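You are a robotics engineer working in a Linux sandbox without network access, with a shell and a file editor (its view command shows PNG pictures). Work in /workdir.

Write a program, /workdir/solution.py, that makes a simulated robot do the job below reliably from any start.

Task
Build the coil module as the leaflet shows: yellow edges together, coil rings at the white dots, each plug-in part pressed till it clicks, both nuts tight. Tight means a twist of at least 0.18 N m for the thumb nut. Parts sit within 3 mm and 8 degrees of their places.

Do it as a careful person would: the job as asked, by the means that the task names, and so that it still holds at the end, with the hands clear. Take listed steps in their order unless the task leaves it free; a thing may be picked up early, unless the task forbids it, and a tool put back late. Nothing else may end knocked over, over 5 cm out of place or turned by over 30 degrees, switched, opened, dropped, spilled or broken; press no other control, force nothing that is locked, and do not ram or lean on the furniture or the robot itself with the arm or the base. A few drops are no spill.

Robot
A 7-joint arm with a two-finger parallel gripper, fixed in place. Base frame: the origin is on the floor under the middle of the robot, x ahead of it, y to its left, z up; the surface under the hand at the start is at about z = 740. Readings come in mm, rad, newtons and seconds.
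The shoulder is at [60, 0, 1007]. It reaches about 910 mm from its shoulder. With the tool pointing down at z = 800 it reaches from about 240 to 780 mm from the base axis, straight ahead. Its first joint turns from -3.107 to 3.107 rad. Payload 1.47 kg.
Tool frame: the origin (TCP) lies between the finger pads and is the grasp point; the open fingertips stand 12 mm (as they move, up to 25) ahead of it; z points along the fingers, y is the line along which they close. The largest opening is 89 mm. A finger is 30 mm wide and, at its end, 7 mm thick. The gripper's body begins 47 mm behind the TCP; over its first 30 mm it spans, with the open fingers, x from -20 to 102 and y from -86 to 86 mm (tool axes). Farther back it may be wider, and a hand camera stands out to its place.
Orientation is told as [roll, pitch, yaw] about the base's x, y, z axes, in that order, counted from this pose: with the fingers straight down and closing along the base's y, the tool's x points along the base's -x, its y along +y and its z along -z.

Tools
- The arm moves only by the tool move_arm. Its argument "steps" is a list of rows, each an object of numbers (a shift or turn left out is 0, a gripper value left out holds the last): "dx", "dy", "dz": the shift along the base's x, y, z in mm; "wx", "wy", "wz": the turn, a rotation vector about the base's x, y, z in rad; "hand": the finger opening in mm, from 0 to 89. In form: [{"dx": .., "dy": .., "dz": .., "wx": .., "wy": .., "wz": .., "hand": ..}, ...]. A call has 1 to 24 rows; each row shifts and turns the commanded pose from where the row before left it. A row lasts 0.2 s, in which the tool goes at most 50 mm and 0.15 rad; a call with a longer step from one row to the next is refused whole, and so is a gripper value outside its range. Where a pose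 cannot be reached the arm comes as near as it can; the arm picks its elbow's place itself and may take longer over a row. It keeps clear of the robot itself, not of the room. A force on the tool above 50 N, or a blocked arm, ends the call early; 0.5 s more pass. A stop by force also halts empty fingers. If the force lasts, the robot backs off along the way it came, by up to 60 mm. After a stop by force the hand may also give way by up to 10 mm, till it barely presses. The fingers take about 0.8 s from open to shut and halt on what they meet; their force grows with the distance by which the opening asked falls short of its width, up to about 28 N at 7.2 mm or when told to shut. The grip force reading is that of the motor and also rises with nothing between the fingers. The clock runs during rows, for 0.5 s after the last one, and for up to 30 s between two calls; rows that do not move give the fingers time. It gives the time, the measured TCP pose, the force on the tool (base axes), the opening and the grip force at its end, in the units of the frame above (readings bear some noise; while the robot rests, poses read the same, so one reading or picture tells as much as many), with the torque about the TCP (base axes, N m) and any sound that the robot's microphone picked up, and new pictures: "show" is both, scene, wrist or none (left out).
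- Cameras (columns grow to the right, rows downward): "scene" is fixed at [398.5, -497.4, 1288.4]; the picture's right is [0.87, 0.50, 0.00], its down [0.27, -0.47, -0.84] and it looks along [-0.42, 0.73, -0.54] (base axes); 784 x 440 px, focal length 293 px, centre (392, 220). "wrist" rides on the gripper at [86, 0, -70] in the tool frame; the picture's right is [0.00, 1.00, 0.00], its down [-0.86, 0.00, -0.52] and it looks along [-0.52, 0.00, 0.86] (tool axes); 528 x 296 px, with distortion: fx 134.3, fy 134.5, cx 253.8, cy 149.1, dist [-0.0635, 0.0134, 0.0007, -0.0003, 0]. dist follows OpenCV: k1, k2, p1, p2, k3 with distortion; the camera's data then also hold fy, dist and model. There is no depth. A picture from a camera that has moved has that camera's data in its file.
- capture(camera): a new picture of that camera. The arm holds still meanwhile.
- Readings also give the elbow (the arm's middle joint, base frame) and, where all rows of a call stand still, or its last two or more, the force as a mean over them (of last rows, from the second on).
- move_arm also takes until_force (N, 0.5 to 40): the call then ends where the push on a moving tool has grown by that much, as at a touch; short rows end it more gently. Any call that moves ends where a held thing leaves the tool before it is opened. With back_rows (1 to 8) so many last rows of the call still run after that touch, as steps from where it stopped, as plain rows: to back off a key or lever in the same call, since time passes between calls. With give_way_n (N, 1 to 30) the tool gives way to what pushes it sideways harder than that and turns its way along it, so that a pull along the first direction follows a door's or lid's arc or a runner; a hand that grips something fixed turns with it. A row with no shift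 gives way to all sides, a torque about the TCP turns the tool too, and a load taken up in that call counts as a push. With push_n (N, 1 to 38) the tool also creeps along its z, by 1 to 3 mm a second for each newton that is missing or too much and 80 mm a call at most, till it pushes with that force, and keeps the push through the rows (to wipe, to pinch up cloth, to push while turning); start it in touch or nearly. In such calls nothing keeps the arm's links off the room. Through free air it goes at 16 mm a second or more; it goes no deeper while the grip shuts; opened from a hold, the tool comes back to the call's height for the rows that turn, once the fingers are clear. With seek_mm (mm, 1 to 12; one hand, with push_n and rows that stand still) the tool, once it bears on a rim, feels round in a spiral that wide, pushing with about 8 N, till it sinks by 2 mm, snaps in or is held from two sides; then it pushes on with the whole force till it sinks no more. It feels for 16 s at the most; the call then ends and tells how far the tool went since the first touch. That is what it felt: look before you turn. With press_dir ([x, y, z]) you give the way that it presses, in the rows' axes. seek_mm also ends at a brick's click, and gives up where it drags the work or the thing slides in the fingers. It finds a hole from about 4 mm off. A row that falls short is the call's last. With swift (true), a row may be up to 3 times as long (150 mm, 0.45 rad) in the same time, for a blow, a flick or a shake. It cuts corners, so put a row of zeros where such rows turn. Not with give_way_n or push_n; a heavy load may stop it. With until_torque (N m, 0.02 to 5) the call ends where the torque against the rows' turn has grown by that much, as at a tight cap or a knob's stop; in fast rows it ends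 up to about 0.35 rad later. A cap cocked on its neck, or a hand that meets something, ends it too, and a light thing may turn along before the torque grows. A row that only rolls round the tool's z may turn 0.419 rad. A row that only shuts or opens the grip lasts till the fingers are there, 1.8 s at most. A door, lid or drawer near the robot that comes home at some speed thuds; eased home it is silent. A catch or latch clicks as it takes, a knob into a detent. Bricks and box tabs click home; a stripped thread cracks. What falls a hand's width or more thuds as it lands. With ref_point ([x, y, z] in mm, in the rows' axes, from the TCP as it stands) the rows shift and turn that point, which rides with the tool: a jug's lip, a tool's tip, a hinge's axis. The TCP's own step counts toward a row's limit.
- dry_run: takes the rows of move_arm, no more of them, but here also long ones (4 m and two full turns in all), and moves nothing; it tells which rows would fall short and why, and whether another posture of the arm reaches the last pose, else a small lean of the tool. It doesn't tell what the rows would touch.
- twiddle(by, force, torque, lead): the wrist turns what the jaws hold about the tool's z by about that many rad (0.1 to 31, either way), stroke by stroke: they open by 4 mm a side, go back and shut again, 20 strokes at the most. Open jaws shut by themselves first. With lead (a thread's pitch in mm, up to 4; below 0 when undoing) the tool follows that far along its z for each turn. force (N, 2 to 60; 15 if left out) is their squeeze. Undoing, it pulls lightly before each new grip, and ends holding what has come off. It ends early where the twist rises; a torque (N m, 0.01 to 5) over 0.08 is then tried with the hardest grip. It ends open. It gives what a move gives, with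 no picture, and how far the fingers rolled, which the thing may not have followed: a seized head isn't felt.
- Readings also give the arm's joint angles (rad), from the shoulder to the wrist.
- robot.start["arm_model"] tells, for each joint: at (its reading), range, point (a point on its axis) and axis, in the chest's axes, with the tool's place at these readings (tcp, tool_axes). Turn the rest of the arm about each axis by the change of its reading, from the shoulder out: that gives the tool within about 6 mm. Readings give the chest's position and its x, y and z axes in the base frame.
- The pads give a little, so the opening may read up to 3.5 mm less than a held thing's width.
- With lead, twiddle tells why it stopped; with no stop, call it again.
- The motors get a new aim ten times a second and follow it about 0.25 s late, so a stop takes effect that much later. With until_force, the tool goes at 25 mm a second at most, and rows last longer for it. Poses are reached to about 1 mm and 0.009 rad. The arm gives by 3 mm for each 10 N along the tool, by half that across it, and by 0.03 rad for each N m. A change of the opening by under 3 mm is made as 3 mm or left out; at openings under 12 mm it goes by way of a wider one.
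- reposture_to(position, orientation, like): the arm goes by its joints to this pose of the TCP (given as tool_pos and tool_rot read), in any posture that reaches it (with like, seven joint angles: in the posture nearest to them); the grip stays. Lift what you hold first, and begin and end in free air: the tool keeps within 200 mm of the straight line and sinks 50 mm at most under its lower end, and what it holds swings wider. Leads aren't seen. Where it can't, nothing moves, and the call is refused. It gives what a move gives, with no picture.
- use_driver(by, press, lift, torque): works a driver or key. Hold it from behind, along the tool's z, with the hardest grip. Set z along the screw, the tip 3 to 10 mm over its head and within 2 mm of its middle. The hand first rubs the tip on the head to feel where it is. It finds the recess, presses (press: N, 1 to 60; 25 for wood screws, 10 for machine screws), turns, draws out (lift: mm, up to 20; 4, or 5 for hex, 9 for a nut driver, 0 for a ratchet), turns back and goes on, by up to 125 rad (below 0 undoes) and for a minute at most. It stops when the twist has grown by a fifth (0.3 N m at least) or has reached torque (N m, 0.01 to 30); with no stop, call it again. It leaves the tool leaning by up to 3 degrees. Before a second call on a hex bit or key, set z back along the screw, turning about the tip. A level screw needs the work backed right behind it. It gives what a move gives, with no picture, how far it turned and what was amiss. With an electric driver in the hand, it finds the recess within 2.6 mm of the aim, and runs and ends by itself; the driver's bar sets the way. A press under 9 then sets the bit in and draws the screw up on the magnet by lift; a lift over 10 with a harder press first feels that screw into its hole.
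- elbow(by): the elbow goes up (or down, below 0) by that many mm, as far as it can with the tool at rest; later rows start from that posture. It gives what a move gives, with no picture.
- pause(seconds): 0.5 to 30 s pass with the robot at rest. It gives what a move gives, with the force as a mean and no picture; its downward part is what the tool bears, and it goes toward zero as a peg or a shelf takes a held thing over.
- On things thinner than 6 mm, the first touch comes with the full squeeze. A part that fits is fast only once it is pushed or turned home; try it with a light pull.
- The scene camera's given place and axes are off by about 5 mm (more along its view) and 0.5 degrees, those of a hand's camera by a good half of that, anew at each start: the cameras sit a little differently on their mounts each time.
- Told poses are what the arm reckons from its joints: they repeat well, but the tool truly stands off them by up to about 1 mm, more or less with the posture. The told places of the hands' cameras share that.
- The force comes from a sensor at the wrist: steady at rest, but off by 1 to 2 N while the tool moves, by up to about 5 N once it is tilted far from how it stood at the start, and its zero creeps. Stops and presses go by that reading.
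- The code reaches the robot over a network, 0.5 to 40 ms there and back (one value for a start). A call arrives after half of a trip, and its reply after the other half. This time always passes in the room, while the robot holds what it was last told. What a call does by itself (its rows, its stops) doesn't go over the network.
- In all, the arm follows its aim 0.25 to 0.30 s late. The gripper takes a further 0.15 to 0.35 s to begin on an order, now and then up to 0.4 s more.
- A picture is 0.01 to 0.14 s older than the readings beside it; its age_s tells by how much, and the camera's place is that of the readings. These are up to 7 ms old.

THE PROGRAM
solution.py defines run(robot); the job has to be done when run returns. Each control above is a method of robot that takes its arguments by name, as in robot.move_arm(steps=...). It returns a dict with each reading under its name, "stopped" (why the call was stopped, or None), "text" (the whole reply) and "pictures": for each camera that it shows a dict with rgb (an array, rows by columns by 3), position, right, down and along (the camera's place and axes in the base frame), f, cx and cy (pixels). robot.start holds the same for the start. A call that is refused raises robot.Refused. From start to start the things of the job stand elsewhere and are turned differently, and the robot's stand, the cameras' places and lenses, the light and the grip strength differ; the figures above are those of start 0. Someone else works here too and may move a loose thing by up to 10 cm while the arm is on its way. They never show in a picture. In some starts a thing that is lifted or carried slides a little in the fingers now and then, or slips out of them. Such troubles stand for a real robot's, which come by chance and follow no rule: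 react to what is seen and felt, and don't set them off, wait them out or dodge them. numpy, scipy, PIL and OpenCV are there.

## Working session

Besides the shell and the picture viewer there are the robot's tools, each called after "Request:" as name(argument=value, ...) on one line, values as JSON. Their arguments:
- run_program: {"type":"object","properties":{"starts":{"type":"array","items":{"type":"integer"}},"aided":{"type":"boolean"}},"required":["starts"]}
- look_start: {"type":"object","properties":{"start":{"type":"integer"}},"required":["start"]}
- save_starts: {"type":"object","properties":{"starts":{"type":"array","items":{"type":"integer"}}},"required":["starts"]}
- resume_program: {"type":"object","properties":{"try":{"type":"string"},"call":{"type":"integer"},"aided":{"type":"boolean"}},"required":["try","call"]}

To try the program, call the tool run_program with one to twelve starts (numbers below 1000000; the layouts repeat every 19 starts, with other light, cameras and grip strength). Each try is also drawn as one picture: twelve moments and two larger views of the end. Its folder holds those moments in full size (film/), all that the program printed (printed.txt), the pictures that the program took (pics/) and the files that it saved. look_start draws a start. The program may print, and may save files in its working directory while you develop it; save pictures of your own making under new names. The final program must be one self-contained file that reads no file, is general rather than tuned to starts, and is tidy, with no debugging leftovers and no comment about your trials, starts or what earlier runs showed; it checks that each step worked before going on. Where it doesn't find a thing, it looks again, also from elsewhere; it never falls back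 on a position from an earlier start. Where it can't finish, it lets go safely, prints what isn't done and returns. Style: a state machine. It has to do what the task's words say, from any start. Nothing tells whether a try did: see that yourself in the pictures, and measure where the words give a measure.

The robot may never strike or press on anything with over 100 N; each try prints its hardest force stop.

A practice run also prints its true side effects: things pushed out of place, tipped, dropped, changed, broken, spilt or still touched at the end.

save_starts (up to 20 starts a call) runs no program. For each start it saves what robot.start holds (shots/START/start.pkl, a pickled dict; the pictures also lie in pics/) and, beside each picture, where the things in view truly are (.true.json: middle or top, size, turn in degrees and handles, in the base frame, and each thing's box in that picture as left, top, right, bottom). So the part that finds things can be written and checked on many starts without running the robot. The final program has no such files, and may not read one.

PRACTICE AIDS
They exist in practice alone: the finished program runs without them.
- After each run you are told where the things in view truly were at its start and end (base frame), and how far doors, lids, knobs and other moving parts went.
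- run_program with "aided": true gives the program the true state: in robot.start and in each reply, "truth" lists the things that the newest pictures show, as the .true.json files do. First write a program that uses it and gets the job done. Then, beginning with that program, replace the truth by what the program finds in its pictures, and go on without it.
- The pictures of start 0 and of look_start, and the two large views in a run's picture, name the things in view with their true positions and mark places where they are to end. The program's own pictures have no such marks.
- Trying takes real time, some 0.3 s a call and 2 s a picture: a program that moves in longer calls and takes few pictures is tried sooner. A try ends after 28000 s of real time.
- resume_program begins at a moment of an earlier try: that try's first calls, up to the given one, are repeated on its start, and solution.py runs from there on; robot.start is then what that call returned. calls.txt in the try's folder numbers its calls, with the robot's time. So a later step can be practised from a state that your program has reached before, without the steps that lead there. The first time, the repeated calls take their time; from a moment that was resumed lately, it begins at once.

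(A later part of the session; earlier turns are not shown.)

```bash
cd /workdir; cat src/i_arm.py; cat src/b_kinematics.py
```

```text
# ---------------------------------------------------------------- the arm

ROW_KEYS = ("dx", "dy", "dz", "wx", "wy", "wz")
WIDE_OPEN = 88
CAMERA_AT = np.array([86.0, 0.0, -70.0])
CAMERA_AXES = np.array([[0, -0.86, -0.52], [1, 0, 0], [0, -0.52, 0.86]])


class Arm:
    """The robot's controls in terms of poses."""

    def __init__(self, robot):
        self.robot, self.reading = robot, robot.start
        self.kinematics, self.camera = Kinematics(robot.start), Camera()
        self.heard = ""
        self.load = np.zeros((0, 3))    # points on what the hand holds, in the tool frame

    @property
    def tool(self):
        axes = Rotation.from_euler("xyz", self.reading["tool_rot"]).as_matrix() * (-1, 1, -1)
        return pose(self.reading["tool_pos"], axes)

    @property
    def joints(self):
        return np.array(self.reading["joint angles"])

    @property
    def gap(self):
        return self.reading["finger_gap"]

    def call(self, control, **arguments):
        """Runs one control; returns whether it ran to its end."""
        try:
            self.reading = getattr(self.robot, control)(**arguments)
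        except self.robot.Refused as refusal:
            raise Trouble(f"{control} was refused: {refusal}") from refusal
        self.heard += str(self.reading.get("heard") or "")
        return not self.reading["stopped"]

    def follow(self, path, hand=None, rest=0, step=48.0, **options):
        """Moves straight from pose to pose; returns whether nothing stopped it."""
        rows = []
        for start, end in zip([self.tool, *path], path):
            change = difference(end, start)
            count = max(1, math.ceil(max(np.linalg.norm(change[:3]) / step, np.linalg.norm(change[3:]) / 0.145)))
            rows += [dict(zip(ROW_KEYS, (change / count).tolist())) for _ in range(count)]
        rows += [{} for _ in range(rest)]
        if hand is not None and abs(hand - self.gap) > 1:
            rows[0]["hand"] = float(hand)
        for first in range(0, len(rows), 24):
            if not self.call("move_arm", steps=rows[first:first + 24], **options):
                return False
            if "out of reach" in self.reading["text"]:
                break
        return True

    def shift(self, offset, **options):
        return self.follow([shifted(self.tool, offset)], **options)

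    def grip(self, opening):
        self.call("move_arm", steps=[{"hand": float(opening)}])

    def touch(self, goal, force, step=2.0):
        """Moves gently toward the goal; returns whether it met something on the way."""
        return not self.follow([goal], step=step, until_force=force)

    def press(self, force, seek=None):
        """Presses straight down, if asked first feeling round for a hole."""
        feel = {"seek_mm": seek} if seek else {}
        self.call("move_arm", steps=[{}] * 3, push_n=force, press_dir=[0, 0, -1], **feel)

    def wiggle(self, force, radius):
        """Presses straight down while going twice round a small circle."""
        spots = [0 * X, *(radius * direction(angle) for angle in np.arange(17) * math.pi / 4), 0 * X]
        self.call("move_arm", steps=[dict(zip(ROW_KEYS, step)) for step in np.diff(spots, axis=0).tolist()],
                  push_n=force, press_dir=[0, 0, -1])

    def settle(self, goal, tolerance=0.4):
        """Creeps up to a pose until it is met closely."""
        for attempt in range(3):
            miss = difference(goal, self.tool)
            if np.linalg.norm(miss[:2]) < tolerance and abs(miss[2]) < 2 and np.linalg.norm(miss[3:]) < 0.006:
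                return
            if not self.follow([nudged(self.tool, miss * (0.6 if attempt else 1))], step=15.0):
                raise Trouble("the hand met something")

    def headroom(self, joints, relief, gap, margin):
        """How far the arm must rise from that posture to be well clear of everything."""
        links = self.kinematics.links(joints)
        points = np.concatenate([group[::5] for group in hand_points(10 * math.ceil(gap / 10), 0)] + [self.load])
        return max(relief.shortfall(links[-1], points, 25, margin), relief.arm_shortfall(links))

    def path_to(self, end, relief, gap):
        """Tool poses along the joints' straight way to a posture, raised over whatever is in between."""
        kinematics, start = self.kinematics, self.joints
        count = math.ceil(max(np.abs(end - start).max() / 0.08, gap_between(kinematics.forward(end), self.tool)[0] / 25, 1))
        postures = np.linspace(start, end, count + 1)
        path = [kinematics.forward(joints) for joints in postures]
        levels = np.array([tool[2, 3] + max(0, self.headroom(joints, relief, gap, 25)) for tool, joints in zip(path, postures)])
        levels = np.minimum(np.maximum.accumulate(levels), np.maximum.accumulate(levels[::-1])[::-1])
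        levels = ndimage.maximum_filter1d(levels, 3)
        return [self.within_reach(shifted(tool, Z * (level - tool[2, 3]))) for tool, level in zip(path, levels)]

    def travel(self, goal, relief, hand=None):
        """Goes to the goal over whatever is in between: by rows, or by the joints where the wrist has to flip."""
        end, gap = self.kinematics.solve(goal), max(self.gap, hand or 0)
        if end is None:
            raise Trouble("a pose is out of reach")
        flips = self.joints[5] * end[5] < 0
        for by_joints in (flips, not flips):
            path = self.path_to(end, relief, gap)
            if hand is not None and path[0][2, 3] > self.tool[2, 3] + 3:
                self.follow(path[:1])
            self.go(path[:1] if by_joints else thinned(path), hand=hand)
            self.swing(path[-1], end, relief, gap)
            if (np.array(gap_between(path[-1], self.tool)) < (25, 0.15)).all():
                break
        else:
            raise Trouble("the arm does not get to a pose")
        if gap_between(goal, self.tool)[0] > 3:
            self.go([goal])

    def go(self, path, hand=None):
        if not self.follow(path, hand=hand, rest=1):
            raise Trouble(f"the way was blocked: {self.reading['stopped']}")

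    def swing(self, tool, like, relief, gap):
        """Unless the arm is at the pose with its elbow up, goes there by the joints, high enough for the hand's swing."""
        kinematics = self.kinematics
        end = kinematics.solve(tool, near=like, spare=0)
        if end is None or np.abs(self.joints - end).max() < 0.45 and gap_between(tool, self.tool)[0] < 4:
            return
        for _ in range(3):
            rise = max(self.headroom(joints, relief, gap, 45) for joints in self.postures_to(end, 0.12))
            higher = kinematics.solve(self.within_reach(shifted(kinematics.forward(end), Z * (rise + 5))), near=end, spare=0)
            if rise < 8 or higher is None:
                break
            self.go([self.within_reach(shifted(self.tool, Z * (rise + 5)))])
            end = higher
        if rise > 30 and higher is None:
            return
        for joints in self.postures_to(end, 0.8)[1:]:
            stop = kinematics.forward(joints)
            angles = Rotation.from_matrix(stop[:3, :3] * (-1, 1, -1)).as_euler("xyz")
            with contextlib.suppress(Trouble):      # a stop that is refused is left out
                self.call("reposture_to", position=stop[:3, 3].tolist(), orientation=angles.tolist(), like=joints.tolist())
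            if self.reading["stopped"]:
                raise Trouble("the arm met something as it changed its posture")
        if gap_between(kinematics.forward(end), self.tool)[0] < 25:
            self.go([tool])

    def postures_to(self, end, step):
        return np.linspace(self.joints, end, math.ceil(np.abs(end - self.joints).max() / step) + 1)

    def over(self, tool, relief, margin):
        """The pose, raised till the hand and its load are clear of everything, as far as the arm reaches."""
        joints = self.kinematics.solve(tool)
        rise = 0 if joints is None else max(0, self.headroom(joints, relief, self.gap, margin))
        poses_over = [shifted(tool, Z * height) for height in np.linspace(rise, 0, 8)]
        return next((above for above in poses_over if self.kinematics.solve(above) is not None), tool)

    def within_reach(self, tool):
        """The pose, drawn toward the shoulder as far as needed."""
        inward = unit((self.kinematics.shoulder - tool[:3, 3]) * (1, 1, 0))
        wrist = apply(tool, Z * -self.kinematics.hand[2]) - self.kinematics.shoulder
        return shifted(tool, inward * max(0, np.linalg.norm(wrist) - 712))

    def look(self):
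        view = View(self.robot.capture(camera="wrist")["pictures"]["wrist"], self.camera, last_row=245)
        view.cover([apply(self.tool, corners) for corners in box_corners(*hand_boxes(self.gap))[:12]
                    if corners[:, 2].min() > -90])
        return view

    def viewpoint(self, point, side, height, slant, relief):
        """A tool pose from which the camera sees the point from about that side (0: from beyond it)."""
        outward = heading(point - self.kinematics.shoulder)
        options = lattice((0, 0.4, -0.4, 0.8, -0.8), np.radians((0, 12, 24, 36)), (0, 50, 100, 150, 220, -60, -120))
        for swing, lean, drawn in options[np.argsort(np.abs(options) @ (1.2, 1.5, 0.008))]:
            axes = turn(direction(outward + math.pi / 2) * -lean) @ hand_down(outward + side + swing)
            eye = point + direction(outward + side + swing) * slant * height - direction(outward) * drawn
            tool = pose(eye * (1, 1, 0) + Z * (TABLE_Z + height) - axes @ CAMERA_AT, axes)
            joints = self.kinematics.solve(tool, spare=12)
            if joints is None:
                continue
            rise = self.headroom(joints, relief, WIDE_OPEN, 25)
            tool = shifted(tool, Z * max(0, rise))
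            across, down, along = (apply(inverse(tool), point) - CAMERA_AT) @ CAMERA_AXES
            joints = self.kinematics.solve(tool, spare=8)
            if (rise < 60 and abs(across) < along and -0.75 * along < down < 0.1 * along
                    and joints is not None and self.kinematics.awkwardness(joints) < 1):
                return tool
        return None


def thinned(path):
    """The path with as few poses as single rows can join."""
    kept = path[:1]
    for tool, following in zip(path[1:], path[2:]):
        distance, angle = gap_between(following, kept[-1])
        if distance > 47 or angle > 0.14:
            kept.append(tool)
    return kept + path[-1:]
# ---------------------------------------------------------------- the arm's kinematics

class Kinematics:
    """Forward kinematics, and the inverse for postures with the elbow straight up."""

    AXES = (Z, Y, Z, Y, Z, Y, Z)

    def __init__(self, start):
        model = start["arm_model"]
        self.limits = np.array(model["range"])
        chest = np.array(start["chest position"])
        frame, points = np.eye(4), []
        for point, axis, reading in zip(model["point"], model["axis"], model["at"]):
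            point = chest + point
            points.append(apply(frame, point))
            back = turn(-unit(axis) * reading)
            frame = frame @ pose(point - back @ point, back)
        self.shoulder = points[1]
        self.upper = points[3] - points[1]
        self.fore = points[5] - points[3]
        self.hand = apply(frame, chest + model["tcp"]) - points[5]
        self.tool_axes = np.round(frame[:3, :3] @ np.array(model["tool_axes"]).T)

    def links(self, joints):
        """Frames of the upper arm, forearm, wrist and tool."""
        frame, result = pose(self.shoulder), []
        offsets = {3: self.upper, 4: self.fore, 6: self.hand}
        for index, (axis, angle) in enumerate(zip(self.AXES, joints)):
            if index in offsets:
                result.append(frame)
                frame = frame @ pose(offsets[index])
            frame = frame @ pose(rotation=turn(axis * angle))
        return result + [frame @ pose(rotation=self.tool_axes)]

    def forward(self, joints):
        return self.links(joints)[-1]

    def _for_last_joint(self, tool, last):
        axes = tool[:3, :3] @ self.tool_axes.T
        cos, sin = np.cos(last)[:, None], np.sin(last)[:, None]
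        wrist_x = cos * axes[:, 0] - sin * axes[:, 1]
        wrist_y = sin * axes[:, 0] + cos * axes[:, 1]
        wrist = tool[:3, 3] - self.hand[0] * wrist_x - self.hand[2] * axes[:, 2] - self.shoulder
        upper, fore = np.linalg.norm(self.upper), np.linalg.norm(self.fore)
        span = np.linalg.norm(wrist, axis=1)
        bend = np.arccos(np.clip((span ** 2 - upper ** 2 - fore ** 2) / (2 * upper * fore), -1, 1))
        slope = np.arctan2(np.hypot(wrist[:, 0], wrist[:, 1]), wrist[:, 2])
        slope -= np.arctan2(fore * np.sin(bend), upper + fore * np.cos(bend))
        first = np.arctan2(wrist[:, 1], wrist[:, 0])
        second = slope - math.atan2(self.upper[0], self.upper[2])
        pitch = slope + bend - math.atan2(self.fore[0], self.fore[2])
        fore_z = np.c_[np.cos(first) * np.sin(pitch), np.sin(first) * np.sin(pitch), np.cos(pitch)]
        fore_y = np.c_[-np.sin(first), np.cos(first), 0 * first]
        fore_x = np.c_[np.cos(first) * np.cos(pitch), np.sin(first) * np.cos(pitch), -np.sin(pitch)]
        fifth = np.arctan2(-(fore_x * wrist_y).sum(1), (fore_y * wrist_y).sum(1))
        sixth = np.arctan2(-(fore_z * wrist_x).sum(1), fore_z @ axes[:, 2])
        joints = np.c_[first, second, 0 * first, pitch - second, fifth, sixth, last]
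        return joints, (fore_z * wrist_y).sum(1), upper + fore - span

    def postures(self, tool, spare=4.0):
        """All joint sets that reach the tool pose with `spare` mm of stretch left."""
        last = np.linspace(-2.85, 2.85, 96)
        misfit = self._for_last_joint(tool, last)[1]
        index = np.nonzero(misfit[:-1] * misfit[1:] <= 0)[0]
        share = misfit[index] / (misfit[index] - misfit[index + 1] + 1e-12)
        joints, _, slack = self._for_last_joint(tool, last[index] + share * (last[1] - last[0]))
        inside = (joints > self.limits[:, 0] + 0.15) & (joints < self.limits[:, 1] - 0.15)
        return joints[inside.all(1) & (slack > spare) & (np.abs(joints[:, 4]) < 2.0)]

    @staticmethod
    def awkwardness(joints):
        """0 for an easy posture; grows near a straight wrist, a stretched arm or a joint's end."""
        return (4.0 * max(0.0, 0.5 - abs(joints[5])) + 0.5 * (joints[5] < 0)
                + 3.0 * max(0.0, 0.85 - joints[3]) + 3.0 * max(0.0, joints[3] - 2.6)
                + 1.5 * max(0.0, abs(joints[6]) - 2.3) + 1.0 * max(0.0, abs(joints[4]) - 1.2))

    def solve(self, tool, near=None, spare=4.0):
        """The easiest posture for a tool pose (or the one nearest to `near`), or None."""
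        options = self.postures(tool, spare)
        if not len(options):
            return None
        if near is None:
            return min(options, key=self.awkwardness)
        return min(options, key=lambda joints: np.abs(joints - near).max())
```

```bash
cd /workdir; cat src/j_grasps.py
```

```text
# ---------------------------------------------------------------- ways to hold things

# closing axis, middle and size of the piece that is pinched, and a cost for preferring one pinch to another
PINCHES = {
    "board": [(X, (0, 0, 21), (20, 38, 26), 0), (Y, (0, 0, 21), (20, 38, 26), 0.5)],
    "cover": [(Y, (0, 0, 15), (60, 16, 22), 0), (X, (0, 0, 15), (60, 16, 22), 0.8)],
    "coil": [(X, (RING_X, 0, 52.5), (6.7, 16, 26), 0.8), (Y, (-9.5, 0, 26), (20, 2, 29), 0),
             (X, (0, 0, 5.7), (45.8, 7.8, 11.4), 3), (Y, (0, 0, 5.7), (45.8, 7.8, 11.4), 2),
             (Z, (RING_X - 1, 0, 33.5), (8, 5, 67), 3)],
    "capacitor": [(X, (0, 0, 24), (18, 4, 30), 0), (Z, (0, 0, 19.5), (9, 9, 39), 1.5)],
    "relay": [(Y, (0, 0, 21), (29, 13, 26), 0), (X, (0, 0, 21), (29, 13, 26), 0.3),
              (Z, (0, 0, 17), (22.4, 7.2, 34), 1.5)],
    "terminal": [(Y, (0, 0, 17.5), (31, 14, 17), 0), (X, (0, 0, 17.5), (31, 14, 17), 0.3),
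                 (Z, (0, 0, 13), (26.4, 8.2, 26), 1.5)],
    "fuse": [(Y, (0, 0, 18.5), (29, 9, 21), 0), (X, (0, 0, 18.5), (29, 6.9, 21), 0),
             (Z, (0, 0, 14.5), (24, 4, 29), 2)],
    "sleeve": [(X, (0, 0, 61), (14.6, 4, 30), 0), (X, (0, 0, 38), (14.6, 4, 30), 1),
               (Z, (0, 0, 38), (11, 11, 76), 2)],
    "nut": [(X, (0, 0, 9.3), (26, 5, 11.3), 0), (Z, (0, 0, 7.5), (13, 13, 15), 1.5)],
    "chassis": [(Y, (0, y, 15), (30, 4.8, 6), abs(y) / 100) for y in (0, -66)],
}
LEAST_SHARE = 0.18               # of the pinched face that must lie under the pads
# the turns about its z axis (degrees) that leave a thing as good as it was
LIKENESSES = {**dict.fromkeys(("chassis", "board", "coil"), [0]),
              **dict.fromkeys(("cover", "relay", "terminal", "fuse"), [0, 180]), **dict.fromkeys(ROUND, range(0, 360, 20))}
# room beside each fingertip: toward the thing, toward its neighbours; and what the lack of it costs
SNUGNESS = ((6.0, 3.0, 0.0), (4.0, 1.5, 0.5), (2.5, 0.0, 1.6))


def likenesses(kind, frame):
    return [frame @ flat_pose(0, 0, 0, math.radians(angle)) for angle in LIKENESSES[kind]]


def retreat(tool):
    """The way up that keeps a thing between the fingers."""
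    return unit(Z - tool[:3, 1] * tool[2, 1])


def lean_of(axes):
    return math.acos(np.clip(-axes[2, 2], -1, 1))


class Pinch:
    """One attitude of the hand to a thing, with the tool poses (in the thing's frame) that hold it well."""

    def __init__(self, kind, closing, middle, size, cost, axes):
        self.kind, self.axes, self.width = kind, axes, float(closing @ size)
        self.middle, self.size, self.cost = np.array(middle, float), np.array(size), cost

    def opening(self, room):
        return max(12, round(self.width + 2 * room))

    def under_pads(self, tcps):
        """For each place of the TCP (thing's frame): the share of the pinched face that the pads cover, and how far off their middle."""
        across = np.abs(self.axes[:, 1]) < 0.5
        face = (lattice(*[np.linspace(-0.45, 0.45, 9 if used else 1) for used in across]) * across * self.size) @ self.axes
        tips = (tcps - self.middle) @ self.axes + Z * fingertip(self.width)
        under = (np.abs(face[:, 0] - tips[:, :1]) < 14.5) & (np.abs(face[:, 2] - tips[:, 2:] + 17) < 16.5)
        return under.mean(1), np.abs(under @ face[:, 0]) / (under.sum(1) + 1e-9)

    def holds(self):
        """Tool poses, their costs, and for each snugness which of them the thing's own shape allows."""
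        offsets = lattice(np.arange(-16, 17, 2.0), [0], np.arange(-10, 18, 1.5)) - Z * fingertip(self.width)
        shares, centred = self.under_pads(self.middle + offsets @ self.axes.T)
        costs = self.cost + 2.5 * (1 - shares) + 0.03 * centred + 0.01 * np.abs(offsets[:, 0])
        good = shares > LEAST_SHARE
        offsets = offsets[good]
        shape = SHAPES[self.kind]
        points = (np.r_[shape.skin[0], shape.corners] - self.middle) @ self.axes
        points = points[(np.abs(points[:, 1]) > self.width / 2 + 0.5) | (points[:, 2] < -30)]
        fits = []
        for room, _, _ in SNUGNESS:
            fits.append(np.ones(len(offsets), bool))
            for low, high in zip(*hand_boxes(self.opening(room), self.width)):
                near = points[((points > low + offsets.min(0) - 1) & (points < high + offsets.max(0) + 1)).all(1)]
                inside = np.abs(near - offsets[:, None] - (low + high) / 2) < (high - low) / 2 + (1.5, 0, 0.8)
                fits[-1] &= ~inside.all(2).any(1)
        return poses(self.middle + offsets @ self.axes.T, self.axes), costs[good], fits

    def costs_at(self, frame, relief, wanted):
        """For each wanted hold, the cost of the fingers' room with the thing at the frame, and their opening."""
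        tools, _, fits = self.holds
        tools = frame @ tools
        costs, openings = np.full(len(tools), np.inf), np.zeros(len(tools))
        back = retreat(tools[0])
        for (room, margin, cost), fit in zip(SNUGNESS, fits):
            free = np.nonzero(wanted & fit & np.isinf(costs))[0]
            for stride, rise in ((13, 0), (1, 0), (1, 12), (1, 25))[:2 if back[2] > 0.995 else 4]:
                for points, *spare in hand_margins(self.opening(room), self.width, margin) if len(free) else ():
                    free = free[relief.shortfall(tools[free] + pose(back * rise) - np.eye(4), points[::stride], *spare) < 0]
            costs[free], openings[free] = cost, self.opening(room)
        return costs, openings


@functools.cache
def pinches(kind):
    result = []
    for closing, *rest in PINCHES[kind]:
        first = np.roll(closing, 1)
        for angle, side in itertools.product(np.radians(np.arange(0, 360, 7.5)), (1, -1)):
            fingers = turn(closing * angle) @ first
            result.append(Pinch(kind, closing, *rest, np.c_[np.cross(side * closing, fingers), side * closing, fingers]))
    return result


class Move:
    """Taking a thing in a certain way and leaving it at a target."""

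    def __init__(self, thing, pinch, hold, opening, target, release, cost, final):
        self.thing, self.pinch, self.hold, self.opening = thing, pinch, hold, opening
        self.target, self.release, self.cost, self.final = target, release, cost, final
        self.slotted = thing.kind == "fuse" and not final and target[2, 2] > 0.999


class Planner:
    """Finds the next move that brings a thing nearer to being fitted."""

    def __init__(self, kinematics, relief, thing, most_lean=1.05, failed=()):
        self.kinematics, self.relief, self.thing, self.most_lean = kinematics, relief, thing, most_lean
        self.failed = failed            # tool poses at which taking it did not work
        self._picks = {}

    def posture_cost(self, tool, rise=70):
        """Infinite where the arm can't be at the pose and that far over it."""
        joints = self.kinematics.solve(tool)
        if joints is None or self.relief.arm_shortfall(self.kinematics.links(joints)) > 0:
            return np.inf
        above = self.kinematics.solve(shifted(tool, rise * Z), near=joints)
        if above is None or np.abs(above - joints).max() > 0.9:
            return np.inf
        return max(map(self.kinematics.awkwardness, (joints, above)))

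    def frames(self):
        """The thing's frame; for a round thing, its likenesses that offer different pinches."""
        kind, frame = self.thing.kind, self.thing.frame
        if kind not in ROUND:
            return [frame]
        if abs(frame[2, 2]) > 0.8:
            return likenesses(kind, frame)[:9]
        level = unit(np.cross(frame[:3, 2], Z))
        frame = pose(frame[:3, 3], np.c_[level, np.cross(frame[:3, 2], level), frame[:3, 2]])
        return [frame @ flat_pose(0, 0, 0, spin) for spin in (0, 0.25, -0.25)]

    def approaches(self):
        """The frames and pinches with the hand more or less on top, the upright ones first."""
        pairs = [(frame, pinch) for frame in self.frames() for pinch in pinches(self.thing.kind)
                 if lean_of(frame[:3, :3] @ pinch.axes) < self.most_lean and abs(frame[2, :3] @ pinch.axes[:, 1]) < 0.72]
        return sorted(pairs, key=lambda pair: lean_of(pair[0][:3, :3] @ pair[1].axes) + pair[1].cost)

    def pick(self, frame, pinch):
        """The cost of each hold of the pinch where the thing is now, and the opening to come with."""
        key = frame.tobytes(), pinch
        if key not in self._picks:
            tools, costs, _ = pinch.holds
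            tool = frame @ tools[costs.argmin()]
            posture = self.posture_cost(tool) + sum(2 * max(0, 1 - gap_between(tool, other)[1] / 0.6) for other in self.failed)
            room, openings = pinch.costs_at(frame, self.relief, np.full(len(tools), np.isfinite(posture)))
            self._picks[key] = costs + room + posture + abs(frame[2, :3] @ pinch.axes[:, 1]), openings
        return self._picks[key]

    def best_move(self, targets, most_lean, lean_cost, final=False, rise=70):
        """The cheapest move to one of the targets, each a frame and a cost, coming down on it from `rise` higher."""
        best, bound = None, np.inf
        for frame, pinch in self.approaches():
            options = [(extra + lean_cost * lean, target) for target, extra in targets
                       if (lean := lean_of(target[:3, :3] @ pinch.axes)) < most_lean]
            if not options or min(cost for cost, _ in options) + pinch.cost >= bound:
                continue
            costs, openings = self.pick(frame, pinch)
            tools = pinch.holds[0]
            if final and self.thing.kind == "nut":          # the wrist has to turn it about its own axis
                costs = np.where(np.hypot(*tools[:, :2, 3].T) < 2.5, costs, np.inf)
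            for extra, target in sorted(options, key=lambda option: option[0]):
                if costs.min() + extra >= bound:
                    break
                extra += self.posture_cost(target @ tools[costs.argmin()], rise)
                wanted = np.isfinite(costs) & (costs + extra < bound)
                if not wanted.any():
                    continue
                room, releases = pinch.costs_at(target, self.relief, wanted)
                total = costs + extra + (0.4 if final else 2) * room
                k = total.argmin()
                if total[k] < bound and np.isfinite(self.posture_cost(frame @ tools[k]) + self.posture_cost(target @ tools[k], rise)):
                    bound = total[k] - 0.05
                    best = Move(Thing(self.thing.kind, frame), pinch, tools[k], openings[k], target, releases[k], total[k], final)
        return best
```

```bash
cd /workdir; cat src/k_world.py; cat src/a_geometry.py
```

```text
# ---------------------------------------------------------------- what is where

COUNTS = {"sleeve": 2, "capacitor": 2, "relay": 2, "terminal": 1, "fuse": 1, "nut": 2, "coil": 8}
# scores from which a find is believed
LEAST_SCORE = {"coil": 0.28, "sleeve": 0.33, "capacitor": 0.35, "relay": 0.35, "terminal": 0.38, "fuse": 0.38, "nut": 0.38,
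               "chassis": 0.4, "board": 0.42, "cover": 0.3, "rack": 0.33, "tray": 0.38, "holder": 0.38,
               "board rest": 0.4, "cover rest": 0.3, "leaflet foot": 0.2}
HEADINGS = {"board": np.arange(0, 360, 6), "cover": np.arange(0, 180, 5), "leaflet foot": np.arange(-30, 31, 3)}
SURE_MARGIN = 0.13               # from this much over the least score, it is not looked for anew
CLOSE_SCORE = {"fuse": 0.52}     # from near; other red things come close to the least score
MODULE_SCORE = 0.15
CLUTTER_HEIGHT = 28.0
MODULE_TOP = 118.0
# the most that the hand may lean while it fits a thing, and what each radian of that costs
FITTING_LEAN = {"board": (0.8, 2), "cover": (0.8, 2), "nut": (0.07, 50), "sleeve": (0.3, 8)}
# places on the chassis that need an upright hand, and how far from the shoulder they may be for that
UPRIGHT_PLACES = np.array([(-STUD_X, 0, 694), (STUD_X, 0, 694), *[(*at, 715) for at in SOCKETS["relay"]]])


def mark_of(thing):
    return apply(thing.frame, MARKS[thing.kind][1])


def is_double(thing, other, views):
    """Whether the thing is only another reading of the other's paint, or could not be where it is for the other."""
    mark = mark_of(thing)
    if thing.kind != other.kind:
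        return thing.clashes(other) or other.kind != "holder" and other.distance(mark[None]) < 1
    eyes = itertools.compress((view.eye for view in views), nearness(views, mark[None])[:, 0])
    return thing.clashes(other) or np.median([np.linalg.norm(np.cross(mark_of(other) - mark, unit(eye - mark))) for eye in eyes]) < 9


def freedom_of(kind):
    return FREE if kind in PINCHES and kind != "chassis" else FLAT


class World:
    """All that is known about the bench."""

    def __init__(self, shoulder, views):
        self.shoulder = shoulder
        self.bench, self.half_width = find_bench(views)
        self.big, self.loose = {"leaflet": Thing("back row", self.bench @ pose((0, 365, 0)))}, []
        self.fitted = []                # kinds with their frames on the chassis
        size = np.array(Relief.SIZE) // 4
        self.cells = (lattice(*map(np.arange, size), [0]) * 4 * Relief.CELL + Relief.CORNER).reshape(*size, 3)
        self.bare = np.zeros(size, bool)
        self.explained = np.zeros(size, bool)
        self.snags = []                 # places where taking a thing did not work, each with the tool's pose or None

    @property
    def chassis(self):
        return self.big["chassis"]

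    def module(self):
        return [Thing(kind, self.chassis.frame @ frame) for kind, frame in self.fitted]

    def things(self, *without):
        return [thing for thing in [*self.big.values(), *self.loose] if thing not in without] + self.module()

    def needed(self, kind):
        return COUNTS.get(kind, 1) - sum(fitted == kind for fitted, _ in self.fitted)

    def snags_at(self, thing):
        return [tool for place, tool in self.snags if np.linalg.norm(place - thing.centre) < 12]

    def candidates(self, kind):
        """The things of a kind that are yet to be fitted: the sure, standing and topmost ones first."""
        things = sorted((thing for thing in [*self.big.values(), *self.loose] if thing.kind == kind), key=lambda thing: -thing.score)
        spare = things[self.needed(kind):]
        return sorted(things, key=lambda thing: (len(self.snags_at(thing)) + 2 * (thing in spare),
                                                 thing.score < LEAST_SCORE[kind] + SURE_MARGIN, -round(thing.centre[2] / 4)))

    def forget(self, thing):
        self.loose = [other for other in self.loose if other is not thing]
        if self.big.get(thing.kind) is thing:
            del self.big[thing.kind]
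            self.explained &= self.covered([thing]) <= self.covered(self.things())

    def remember(self, thing):
        if thing.kind in COUNTS:
            self.loose.append(thing)
        else:
            self.big[thing.kind] = thing

    def on_bench(self, local, inset):
        return (np.abs(local[..., 0]) < self.half_width - inset) & (local[..., 1] > inset)

    def possible(self, points):
        """Which points a part might be at: within reach, and not in the air before the bench."""
        local = apply(inverse(self.bench), points)
        return (local[:, 1] > 1.3 * (local[:, 2] - 30)) & (np.linalg.norm((points - self.shoulder)[:, :2], axis=1) < 900)

    def relief(self, *without):
        """The heights of the known things, of what else covers the table, of the back wall and the robot."""
        unknown = ndimage.binary_opening(self.on_bench(self.cells, 15) & ~self.bare & ~self.explained, np.ones((2, 2)))
        column = np.linalg.norm((apply(self.bench, self.cells) - self.shoulder)[..., :2], axis=2) < 90
        heights = np.max([unknown * CLUTTER_HEIGHT, column * 330, (self.cells[..., 1] > BENCH_DEPTH) * 900], 0)
        return Relief(self.bench, self.things(*without), np.kron(heights, np.ones((4, 4))).astype(np.float32))

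    def note_bare_table(self, views):
        points = apply(self.bench, self.cells)
        for view in views:
            near = np.linalg.norm(points - view.eye, axis=2) < 480
            self.bare |= near & (sample(view.paints[0] & view.clear, view.project(points)) > 0.6)
        self.explained |= self.covered(self.things())

    def covered(self, things):
        """The cells of the table that lie under the things or right beside them."""
        return Relief(self.bench, things).heights(apply(self.bench, self.cells), 14) > 0

    def find_big(self, kind, views, around=None, reach=130):
        """Looks for a big thing, all over the bench or round a place; returns whether it was found."""
        if kind == "leaflet foot":
            region = self.bench @ pose((0, 450, 0)), 250, 110
        elif around is None:
            region = self.bench @ pose((0, 300, 0)), self.half_width, 300
        else:
            region = pose((*around[:2], TABLE_Z), self.bench[:3, :3]), reach, reach
        known = [other for other in self.big.values() if other.kind in MARKS and other.kind != kind]
        thing = find_plate(kind, views, *region, HEADINGS.get(kind, np.arange(-54, 55, 6)), known * (around is None))
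        if thing is None or thing.score < LEAST_SCORE[kind]:
            return False
        self.remember(Thing("leaflet", thing.frame, thing.score) if kind == "leaflet foot" else thing)
        return True

    def take_stock(self, views):
        """Finds everything anew in views of the whole bench; the first time also how the camera sits."""
        placed = ["chassis", *dict(self.fitted)] if self.fitted else []
        if placed:
            self.locate_module(views, wide=True)
        for kinds in (("chassis", "board"), ("tray", "holder", "rack"), ("cover", "leaflet foot")):
            for kind in kinds:
                if kind not in placed and not self.confirm(self.big.get(kind), views):
                    self.find_big(kind, views)
            if "chassis" not in self.big:
                raise Trouble("the chassis is not to be seen")
            plates = list(filter(None, map(self.big.get, ("chassis", "board", "tray", "holder", "rack"))))
            if not placed and "cover" not in kinds:
                fit(plates, views, [freedom_of(plate.kind) for plate in plates], plates,
                    (3, 2.5, 2, 1.5, 1.2, 1.2), calibrate=True)
        for kind in ("board", "cover"):
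            if kind in self.big and kind + " rest" not in self.big:
                self.find_big(kind + " rest", views, self.big[kind].centre)
        self.find_loose(views, self.bench @ pose((0, 290, 0)), self.half_width, 330)

    def confirm(self, thing, views):
        """Refits a known big thing; returns whether it is still there."""
        if thing is None:
            return False
        found = improve(thing.kind, thing.frame, views, freedom_of(thing.kind), 3.0)
        if found.score < 0.8 * LEAST_SCORE[thing.kind]:
            return False
        fit([found], views, [freedom_of(thing.kind)], self.things(thing))
        thing.frame, thing.score = found.frame, found.score
        return True

    def add_fitted(self, kind, place):
        self.fitted.append((kind, place))
        SHAPES["module"] = module_shape(self.fitted)

    def locate_module(self, views, wide=False):
        """Sets the chassis by close views of all that is built so far; returns how well they bear that out."""
        kind, frame = "module" if self.fitted else "chassis", self.chassis.frame
        found = Thing(kind, frame, rate(SHAPES[kind], frame[None], views, 0.8)[0])
        rivals = [improve(kind, frame, views, FLAT, 3.0)]
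        if wide and rivals[0].score < LEAST_SCORE["chassis"]:
            slides = lattice(*[np.arange(-120, 121, 8)] * 2, np.radians(np.arange(-60, 61, 5)))
            rivals += best_guesses(kind, frame @ poses(slides * (1, 1, 0), turns(slides * Z)), views, FLAT, 3)
        found = max([found, *rivals], key=lambda thing: thing.score + 0.05 * (thing is found))
        if found.score > MODULE_SCORE:
            fit([found], views, [FREE if wide and not self.fitted else FLAT], self.loose, (2, 1.5, 1.2, 1.2))
            self.chassis.frame = flat_pose(*found.frame[:3, 3], heading(found.frame[:3, 0]))
        return found.score

    def find_askew(self, old, views):
        """Finds the board or the cover anew round its last place, however it lies."""
        found = [improve(old.kind, old.frame, views, FREE, 3.0, MODULE_TOP)]
        space = Space(views, pose((*old.centre[:2], TABLE_Z)), 135, 135, self.possible, MODULE_TOP + 35)
        for patch in space.patches(MARKS[old.kind][0], 3, self.things(old)):
            found += spot(old.kind, patch, views, MODULE_TOP)
        best = max(found, key=lambda thing: thing.score + 0.015 * (thing is found[0]))
        if best.score < 0.9 * LEAST_SCORE[old.kind] or np.linalg.norm(best.centre - old.centre) > 30:
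            self.forget(old)
        if best.score >= 0.9 * LEAST_SCORE[old.kind]:
            fit([best], views, [FREE], self.things(old))
            self.remember(best)
        self.note_bare_table(views)

    def find_loose(self, views, frame, half_width, half_depth, doubted=None):
        """Finds the small parts in a region anew."""
        def inside(thing):
            mark = mark_of(thing)
            return ((np.abs(apply(inverse(frame), mark)[:2]) < (half_width - 8, half_depth - 8)).all()
                    and np.count_nonzero(nearness(views, mark[None])) > 1)

        old = [thing for thing in self.loose if inside(thing)]
        self.loose = [thing for thing in self.loose if thing not in old]
        ground, known = self.relief(), self.things()
        found = [improve(thing.kind, thing.frame, views, FREE, 2.5, self.highest(ground, thing.centre)) for thing in old]
        sure = [new for new, thing in zip(found, old) if new.score > LEAST_SCORE[new.kind] + SURE_MARGIN and thing is not doubted]
        for kind, (plate, homes) in HOMES.items():
            kept = [Thing(kind, self.big[plate].frame @ home) for home in homes if plate in self.big]
            kept = [improve(kind, thing.frame, views, FLAT, 1.0) for thing in filter(inside, kept)]
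            kept = [Thing(kind, thing.frame, thing.score + 0.08) for thing in kept if thing.score > LEAST_SCORE[kind]]
            found += kept
            sure += [thing for thing in kept if not any(thing.clashes(other) for other in sure)]
        space = Space(views, frame, half_width, half_depth, self.possible, max(85, self.highest_foot + 15))
        for kind in COUNTS:
            believed = sure + [thing for thing in self.loose if thing.score > LEAST_SCORE[thing.kind] + SURE_MARGIN]
            wanted = max(self.needed(kind) - sum(thing.kind == kind for thing in believed), getattr(doubted, "kind", None) == kind)
            for patch in space.patches(MARKS[kind][0], 2 * wanted + 4, known + sure) if wanted > 0 else ():
                found += spot(kind, patch, views, self.highest(ground, patch))
        for thing in sorted(found, key=lambda thing: -thing.score):
            if thing.kind == "sleeve" and thing.frame[2, 2] < 0:
                thing.frame = thing.frame @ pose(76 * Z, turn(math.pi * X))
            better = sum(other.kind == thing.kind and other.score > thing.score for other in self.loose)
            if (thing.score > LEAST_SCORE[thing.kind] and better <= self.needed(thing.kind) and inside(thing)
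                    and not any(is_double(thing, other, views) for other in self.things())):
                self.loose.append(thing)
        for thing in filter(found.__contains__, self.loose):
            fit([thing], views, [FREE], self.things(), (2, 1.5, 1.2, 1.2))
            lay_flat(thing, views, self.things(thing))
        self.note_bare_table(views)

    @property
    def highest_foot(self):
        return 45 if self.needed("cover") else MODULE_TOP

    def highest(self, ground, point):
        """How high over the table a part's foot may be near that point."""
        return float(np.clip(ground.heights(point, 25), 12, self.highest_foot)) + 2

    def free_spots(self, relief, room, near, count=14):
        """Well separated bare places within easy reach, each with a cost."""
        points = apply(self.bench, self.cells)
        bare = ndimage.binary_erosion(self.bare, disc(room / 6 - 1)) & self.on_bench(self.cells, 55)
        points = points[bare & (relief.heights(points, room) == 0)]
        reach = np.linalg.norm((points - self.shoulder)[:, :2], axis=1)
        costs = (np.maximum(0, np.abs(reach - 510) - 90) / 80 + np.linalg.norm(points - near, axis=1) / 500
                 + 0.4 * (relief.heights(points, room + 20) > 0) + 0.5 * (np.linalg.norm(points - near, axis=1) < 30))
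        spots = []
        while len(spots) < count and np.isfinite(costs).any():
            spots.append((points[costs.argmin()], costs.min()))
            costs[np.linalg.norm(points - spots[-1][0], axis=1) < 40] = np.inf
        return spots

    def table_places(self, thing, relief, attitude):
        """Frames, with costs, at which a small part rests on the table in that attitude."""
        low = (thing.shape.extremes @ attitude[2]).min()
        room = 14 + np.linalg.norm(((thing.shape.extremes - thing.shape.middle) @ attitude.T)[:, :2], axis=1).max()
        return [(pose(point - rotation @ thing.shape.middle * (1, 1, 0) - low * Z, rotation), cost)
                for point, cost in self.free_spots(relief, round(room), thing.centre)
                for rotation in turns(np.outer(np.radians(np.arange(0, 360, 20)), Z)) @ attitude]

    def parking_places(self, thing, relief):
        """Frames, with costs, at which a plate lies level and within easy reach on the table or on other plates."""
        half = thing.shape.extremes.max(0)
        under = lattice(np.linspace(-half[0], half[0], 40), np.linspace(-half[1], half[1], 24), [0])
        quarters = [((under[:, :2] * signs) > 15).all(1) for signs in lattice((-1, 1), (-1, 1))]
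        plates = Relief(self.bench, [other for other in self.big.values() if other.kind not in PINCHES or other is self.chassis])
        spots = apply(self.bench, lattice(np.arange(-500, 501, 20), np.arange(80, 400, 20), [0]))
        spots = spots[np.abs(np.linalg.norm((spots - self.shoulder)[:, :2], axis=1) - 520) < 150]
        places = []
        for rotation in turns(np.outer(np.radians(np.arange(0, 360, 15)), Z)):
            points = spots[:, None] + under @ rotation.T
            bearing = plates.heights(points, 3)
            level = bearing.max(1)
            steady = np.all([(bearing[:, quarter] > level[:, None] - 1.2).any(1) for quarter in quarters], 0)
            good = np.nonzero(steady & (level < 21) & (relief.heights(points, 9).max(1) < level + 1.5))[0]
            costs = np.linalg.norm(spots[good] - self.chassis.centre, axis=1) / 300
            places += [(pose(spots[good[k]] + level[good[k]] * Z, rotation), costs[k]) for k in np.argsort(costs)[:8:2]]
        return places

    def upright_places(self, thing, relief):
        """Frames, with costs, at which a small part can stand: the fuse only in its slot on the tray."""
        if thing.kind != "fuse":
            return self.table_places(thing, relief, np.eye(3))
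        slots = likenesses("fuse", self.big["tray"].frame @ pose(FUSE_SLOT)) if "tray" in self.big else []
        return [(slot, 0) for slot in slots if np.linalg.norm(slot[:3, 3] - thing.frame[:3, 3]) > 8]

    def planner(self, kinematics, thing, *ignored):
        failed = [tool for tool in self.snags_at(thing) if tool is not None]
        return Planner(kinematics, self.relief(thing, *ignored), thing, failed=failed)

    def plan(self, kinematics, thing, goals, *ignored):
        """The move that fits the thing, or else one that leaves it better placed for that; or None."""
        planner = self.planner(kinematics, thing, *ignored)
        rise = self.entry_height(thing.kind, goals[0]) + 24
        targets = [(frame, 0) for goal in goals for frame in likenesses(thing.kind, goal)]
        targets += [tipped for frame, _ in targets for tipped in self.tipped(thing.kind, frame)]
        return planner.best_move(targets, *FITTING_LEAN.get(thing.kind, (0.3, 6)), True, rise) or self.stopover(planner)

    def entry_height(self, kind, goal):
        """How far over its place a part first meets what takes it."""
        return SOCKET_HEIGHT if kind in SOCKETS else self.chassis.frame[2, 3] + STUD_TOP - goal[2, 3]

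    def tipped(self, kind, goal):
        """The goal tipped a little toward the robot, with costs, where an upright hand may fall short of it."""
        outward = (goal[:3, 3] - self.shoulder) * (1, 1, 0)
        angles = np.radians((1.5, 3, 4.5, 6)) if np.linalg.norm(outward) > 695 and kind in [*SOCKETS, "nut"] else ()
        return [(nudged(goal, np.r_[0, 0, 0, np.cross(unit(outward), Z) * angle]), 1 + 30 * angle) for angle in angles]

    def stopover(self, planner):
        return next(filter(None, (planner.best_move(places, 1.45, 0.6) for places in self.stopovers(planner))), None)

    def clearing(self, kinematics, thing, goals):
        """A part that is in the way of taking the thing, and a move that puts it aside; or None."""
        gaps = {other: other.distance(apply(thing.frame, thing.shape.corners)).min() for other in self.loose if other is not thing}
        near = sorted((other for other in gaps if gaps[other] < 45), key=gaps.get)
        if near and self.plan(kinematics, thing, goals, *near):
            for other in near:
                if move := self.stopover(self.planner(kinematics, other)):
                    return other, move
        return None

    def chassis_move(self, kinematics):
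        """The least slide of the chassis after which the hand can stand upright where it has to; None if there is no need or way."""
        relief, chassis = self.relief(self.chassis), self.chassis
        foot = lattice(np.linspace(-145, 145, 40), np.linspace(-87, 87, 24), [0])
        slides = lattice(np.arange(-40, 41, 4), np.arange(-40, 41, 4), np.radians(np.arange(-12, 13, 2)))
        slides = slides[np.hypot(*slides.T[:2]) < 43]
        frames = np.array([chassis.frame @ flat_pose(x, y, 0, yaw) for x, y, yaw in slides])
        places = frames[:, :2, :2] @ UPRIGHT_PLACES[:, :2].T + frames[:, :2, 3:] - self.shoulder[:2, None]
        beyond = np.maximum(0, np.linalg.norm(places, axis=1) - UPRIGHT_PLACES[:, 2]).max(1)
        costs = 5 * beyond + np.linalg.norm(slides * (1, 1, 150), axis=1)
        for index in np.argsort(costs):
            if costs[index] > 5 * (beyond[np.abs(slides).sum(1).argmin()] - 6):
                return None
            if relief.heights(apply(frames[index], foot), 2).max() < 1:
                return Planner(kinematics, relief, chassis).best_move([(frames[index], 0)], 0.8, 1.0)

    def stopovers(self, planner):
        """Lists of places where a thing may be put down for a new grip, the most useful first."""
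        thing, relief = planner.thing, planner.relief
        if thing.kind in ("board", "cover"):
            yield self.parking_places(thing, relief)
            return
        lying = self.table_places(thing, relief, turn(math.pi / 2 * X))
        upright = self.upright_places(thing, relief)
        yield upright
        for frame, _ in upright[::max(1, len(upright) // 5)]:
            back = Planner(planner.kinematics, relief, Thing(thing.kind, frame), 0.93).best_move(lying, 0.93, 2)
            if back is not None:
                yield [(back.target @ flat_pose(0, 0, 0, spin), 0) for spin in (0, math.pi)]
        yield lying + self.table_places(thing, relief, turn(-math.pi / 2 * X))
import contextlib
import functools
import itertools
import math

import cv2
import numpy as np
from scipy import ndimage
from scipy.spatial import ConvexHull
from scipy.spatial.transform import Rotation

TABLE_Z = 740.0
X, Y, Z = np.eye(3)


class Trouble(Exception):
    """A step did not work out; the state machine looks again and retries."""


# ---------------------------------------------------------------- poses (4 x 4, mm)

def unit(v):
    v = np.asarray(v, float)
    return v / (np.linalg.norm(v, axis=-1, keepdims=True) + 1e-12)


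def wrap(angle):
    return (angle + math.pi) % (2 * math.pi) - math.pi


def turn(vector):
    """Rotation matrix of a rotation vector."""
    return cv2.Rodrigues(np.array(vector, float))[0]


def rotvec(matrix):
    return Rotation.from_matrix(matrix[:3, :3]).as_rotvec()


def pose(position=(0, 0, 0), rotation=None):
    result = np.eye(4)
    result[:3, 3] = position
    if rotation is not None:
        result[:3, :3] = rotation
    return result


def flat_pose(x, y, z, yaw=0.0):
    return pose((x, y, z), turn(Z * yaw))


def poses(positions, rotations):
    """A stack of frames."""
    result = np.tile(np.eye(4), (len(positions), 1, 1))
    result[:, :3, 3], result[:, :3, :3] = positions, rotations
    return result


def turns(vectors):
    """A stack of rotation matrices."""
    return Rotation.from_rotvec(vectors).as_matrix()


def lattice(*axes):
    """All combinations of the axes' values, one in each row."""
    return np.stack(np.meshgrid(*axes, indexing="ij"), -1).reshape(-1, len(axes))


def ramp(value, low, high):
    """0 at low, 1 at high."""
    return np.clip((value - low) / (high - low), 0, 1)


def inverse(frame):
    return pose(-frame[:3, :3].T @ frame[:3, 3], frame[:3, :3].T)


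def apply(frame, points):
    return np.asarray(points, float) @ frame[:3, :3].T + frame[:3, 3]


def shifted(frame, offset):
    result = frame.copy()
    result[:3, 3] += offset
    return result


def nudged(frame, step):
    """The frame shifted by step[:3] and turned by step[3:] about its origin (outer axes)."""
    return pose(frame[:3, 3] + step[:3], turn(step[3:]) @ frame[:3, :3])


def difference(goal, frame):
    """The step with which nudged() takes frame to goal."""
    return np.r_[goal[:3, 3] - frame[:3, 3], rotvec(goal[:3, :3] @ frame[:3, :3].T)]


def gap_between(first, second):
    """Distance and angle between two frames."""
    step = difference(first, second)
    return np.linalg.norm(step[:3]), np.linalg.norm(step[3:])


def heading(vector):
    return math.atan2(vector[1], vector[0])


def direction(angle):
    return np.array([math.cos(angle), math.sin(angle), 0.0])


def hand_down(camera_side):
    """Tool axes with the fingers down and the camera toward that heading."""
    return turn(Z * camera_side) @ np.diag([1.0, -1.0, -1.0])
```

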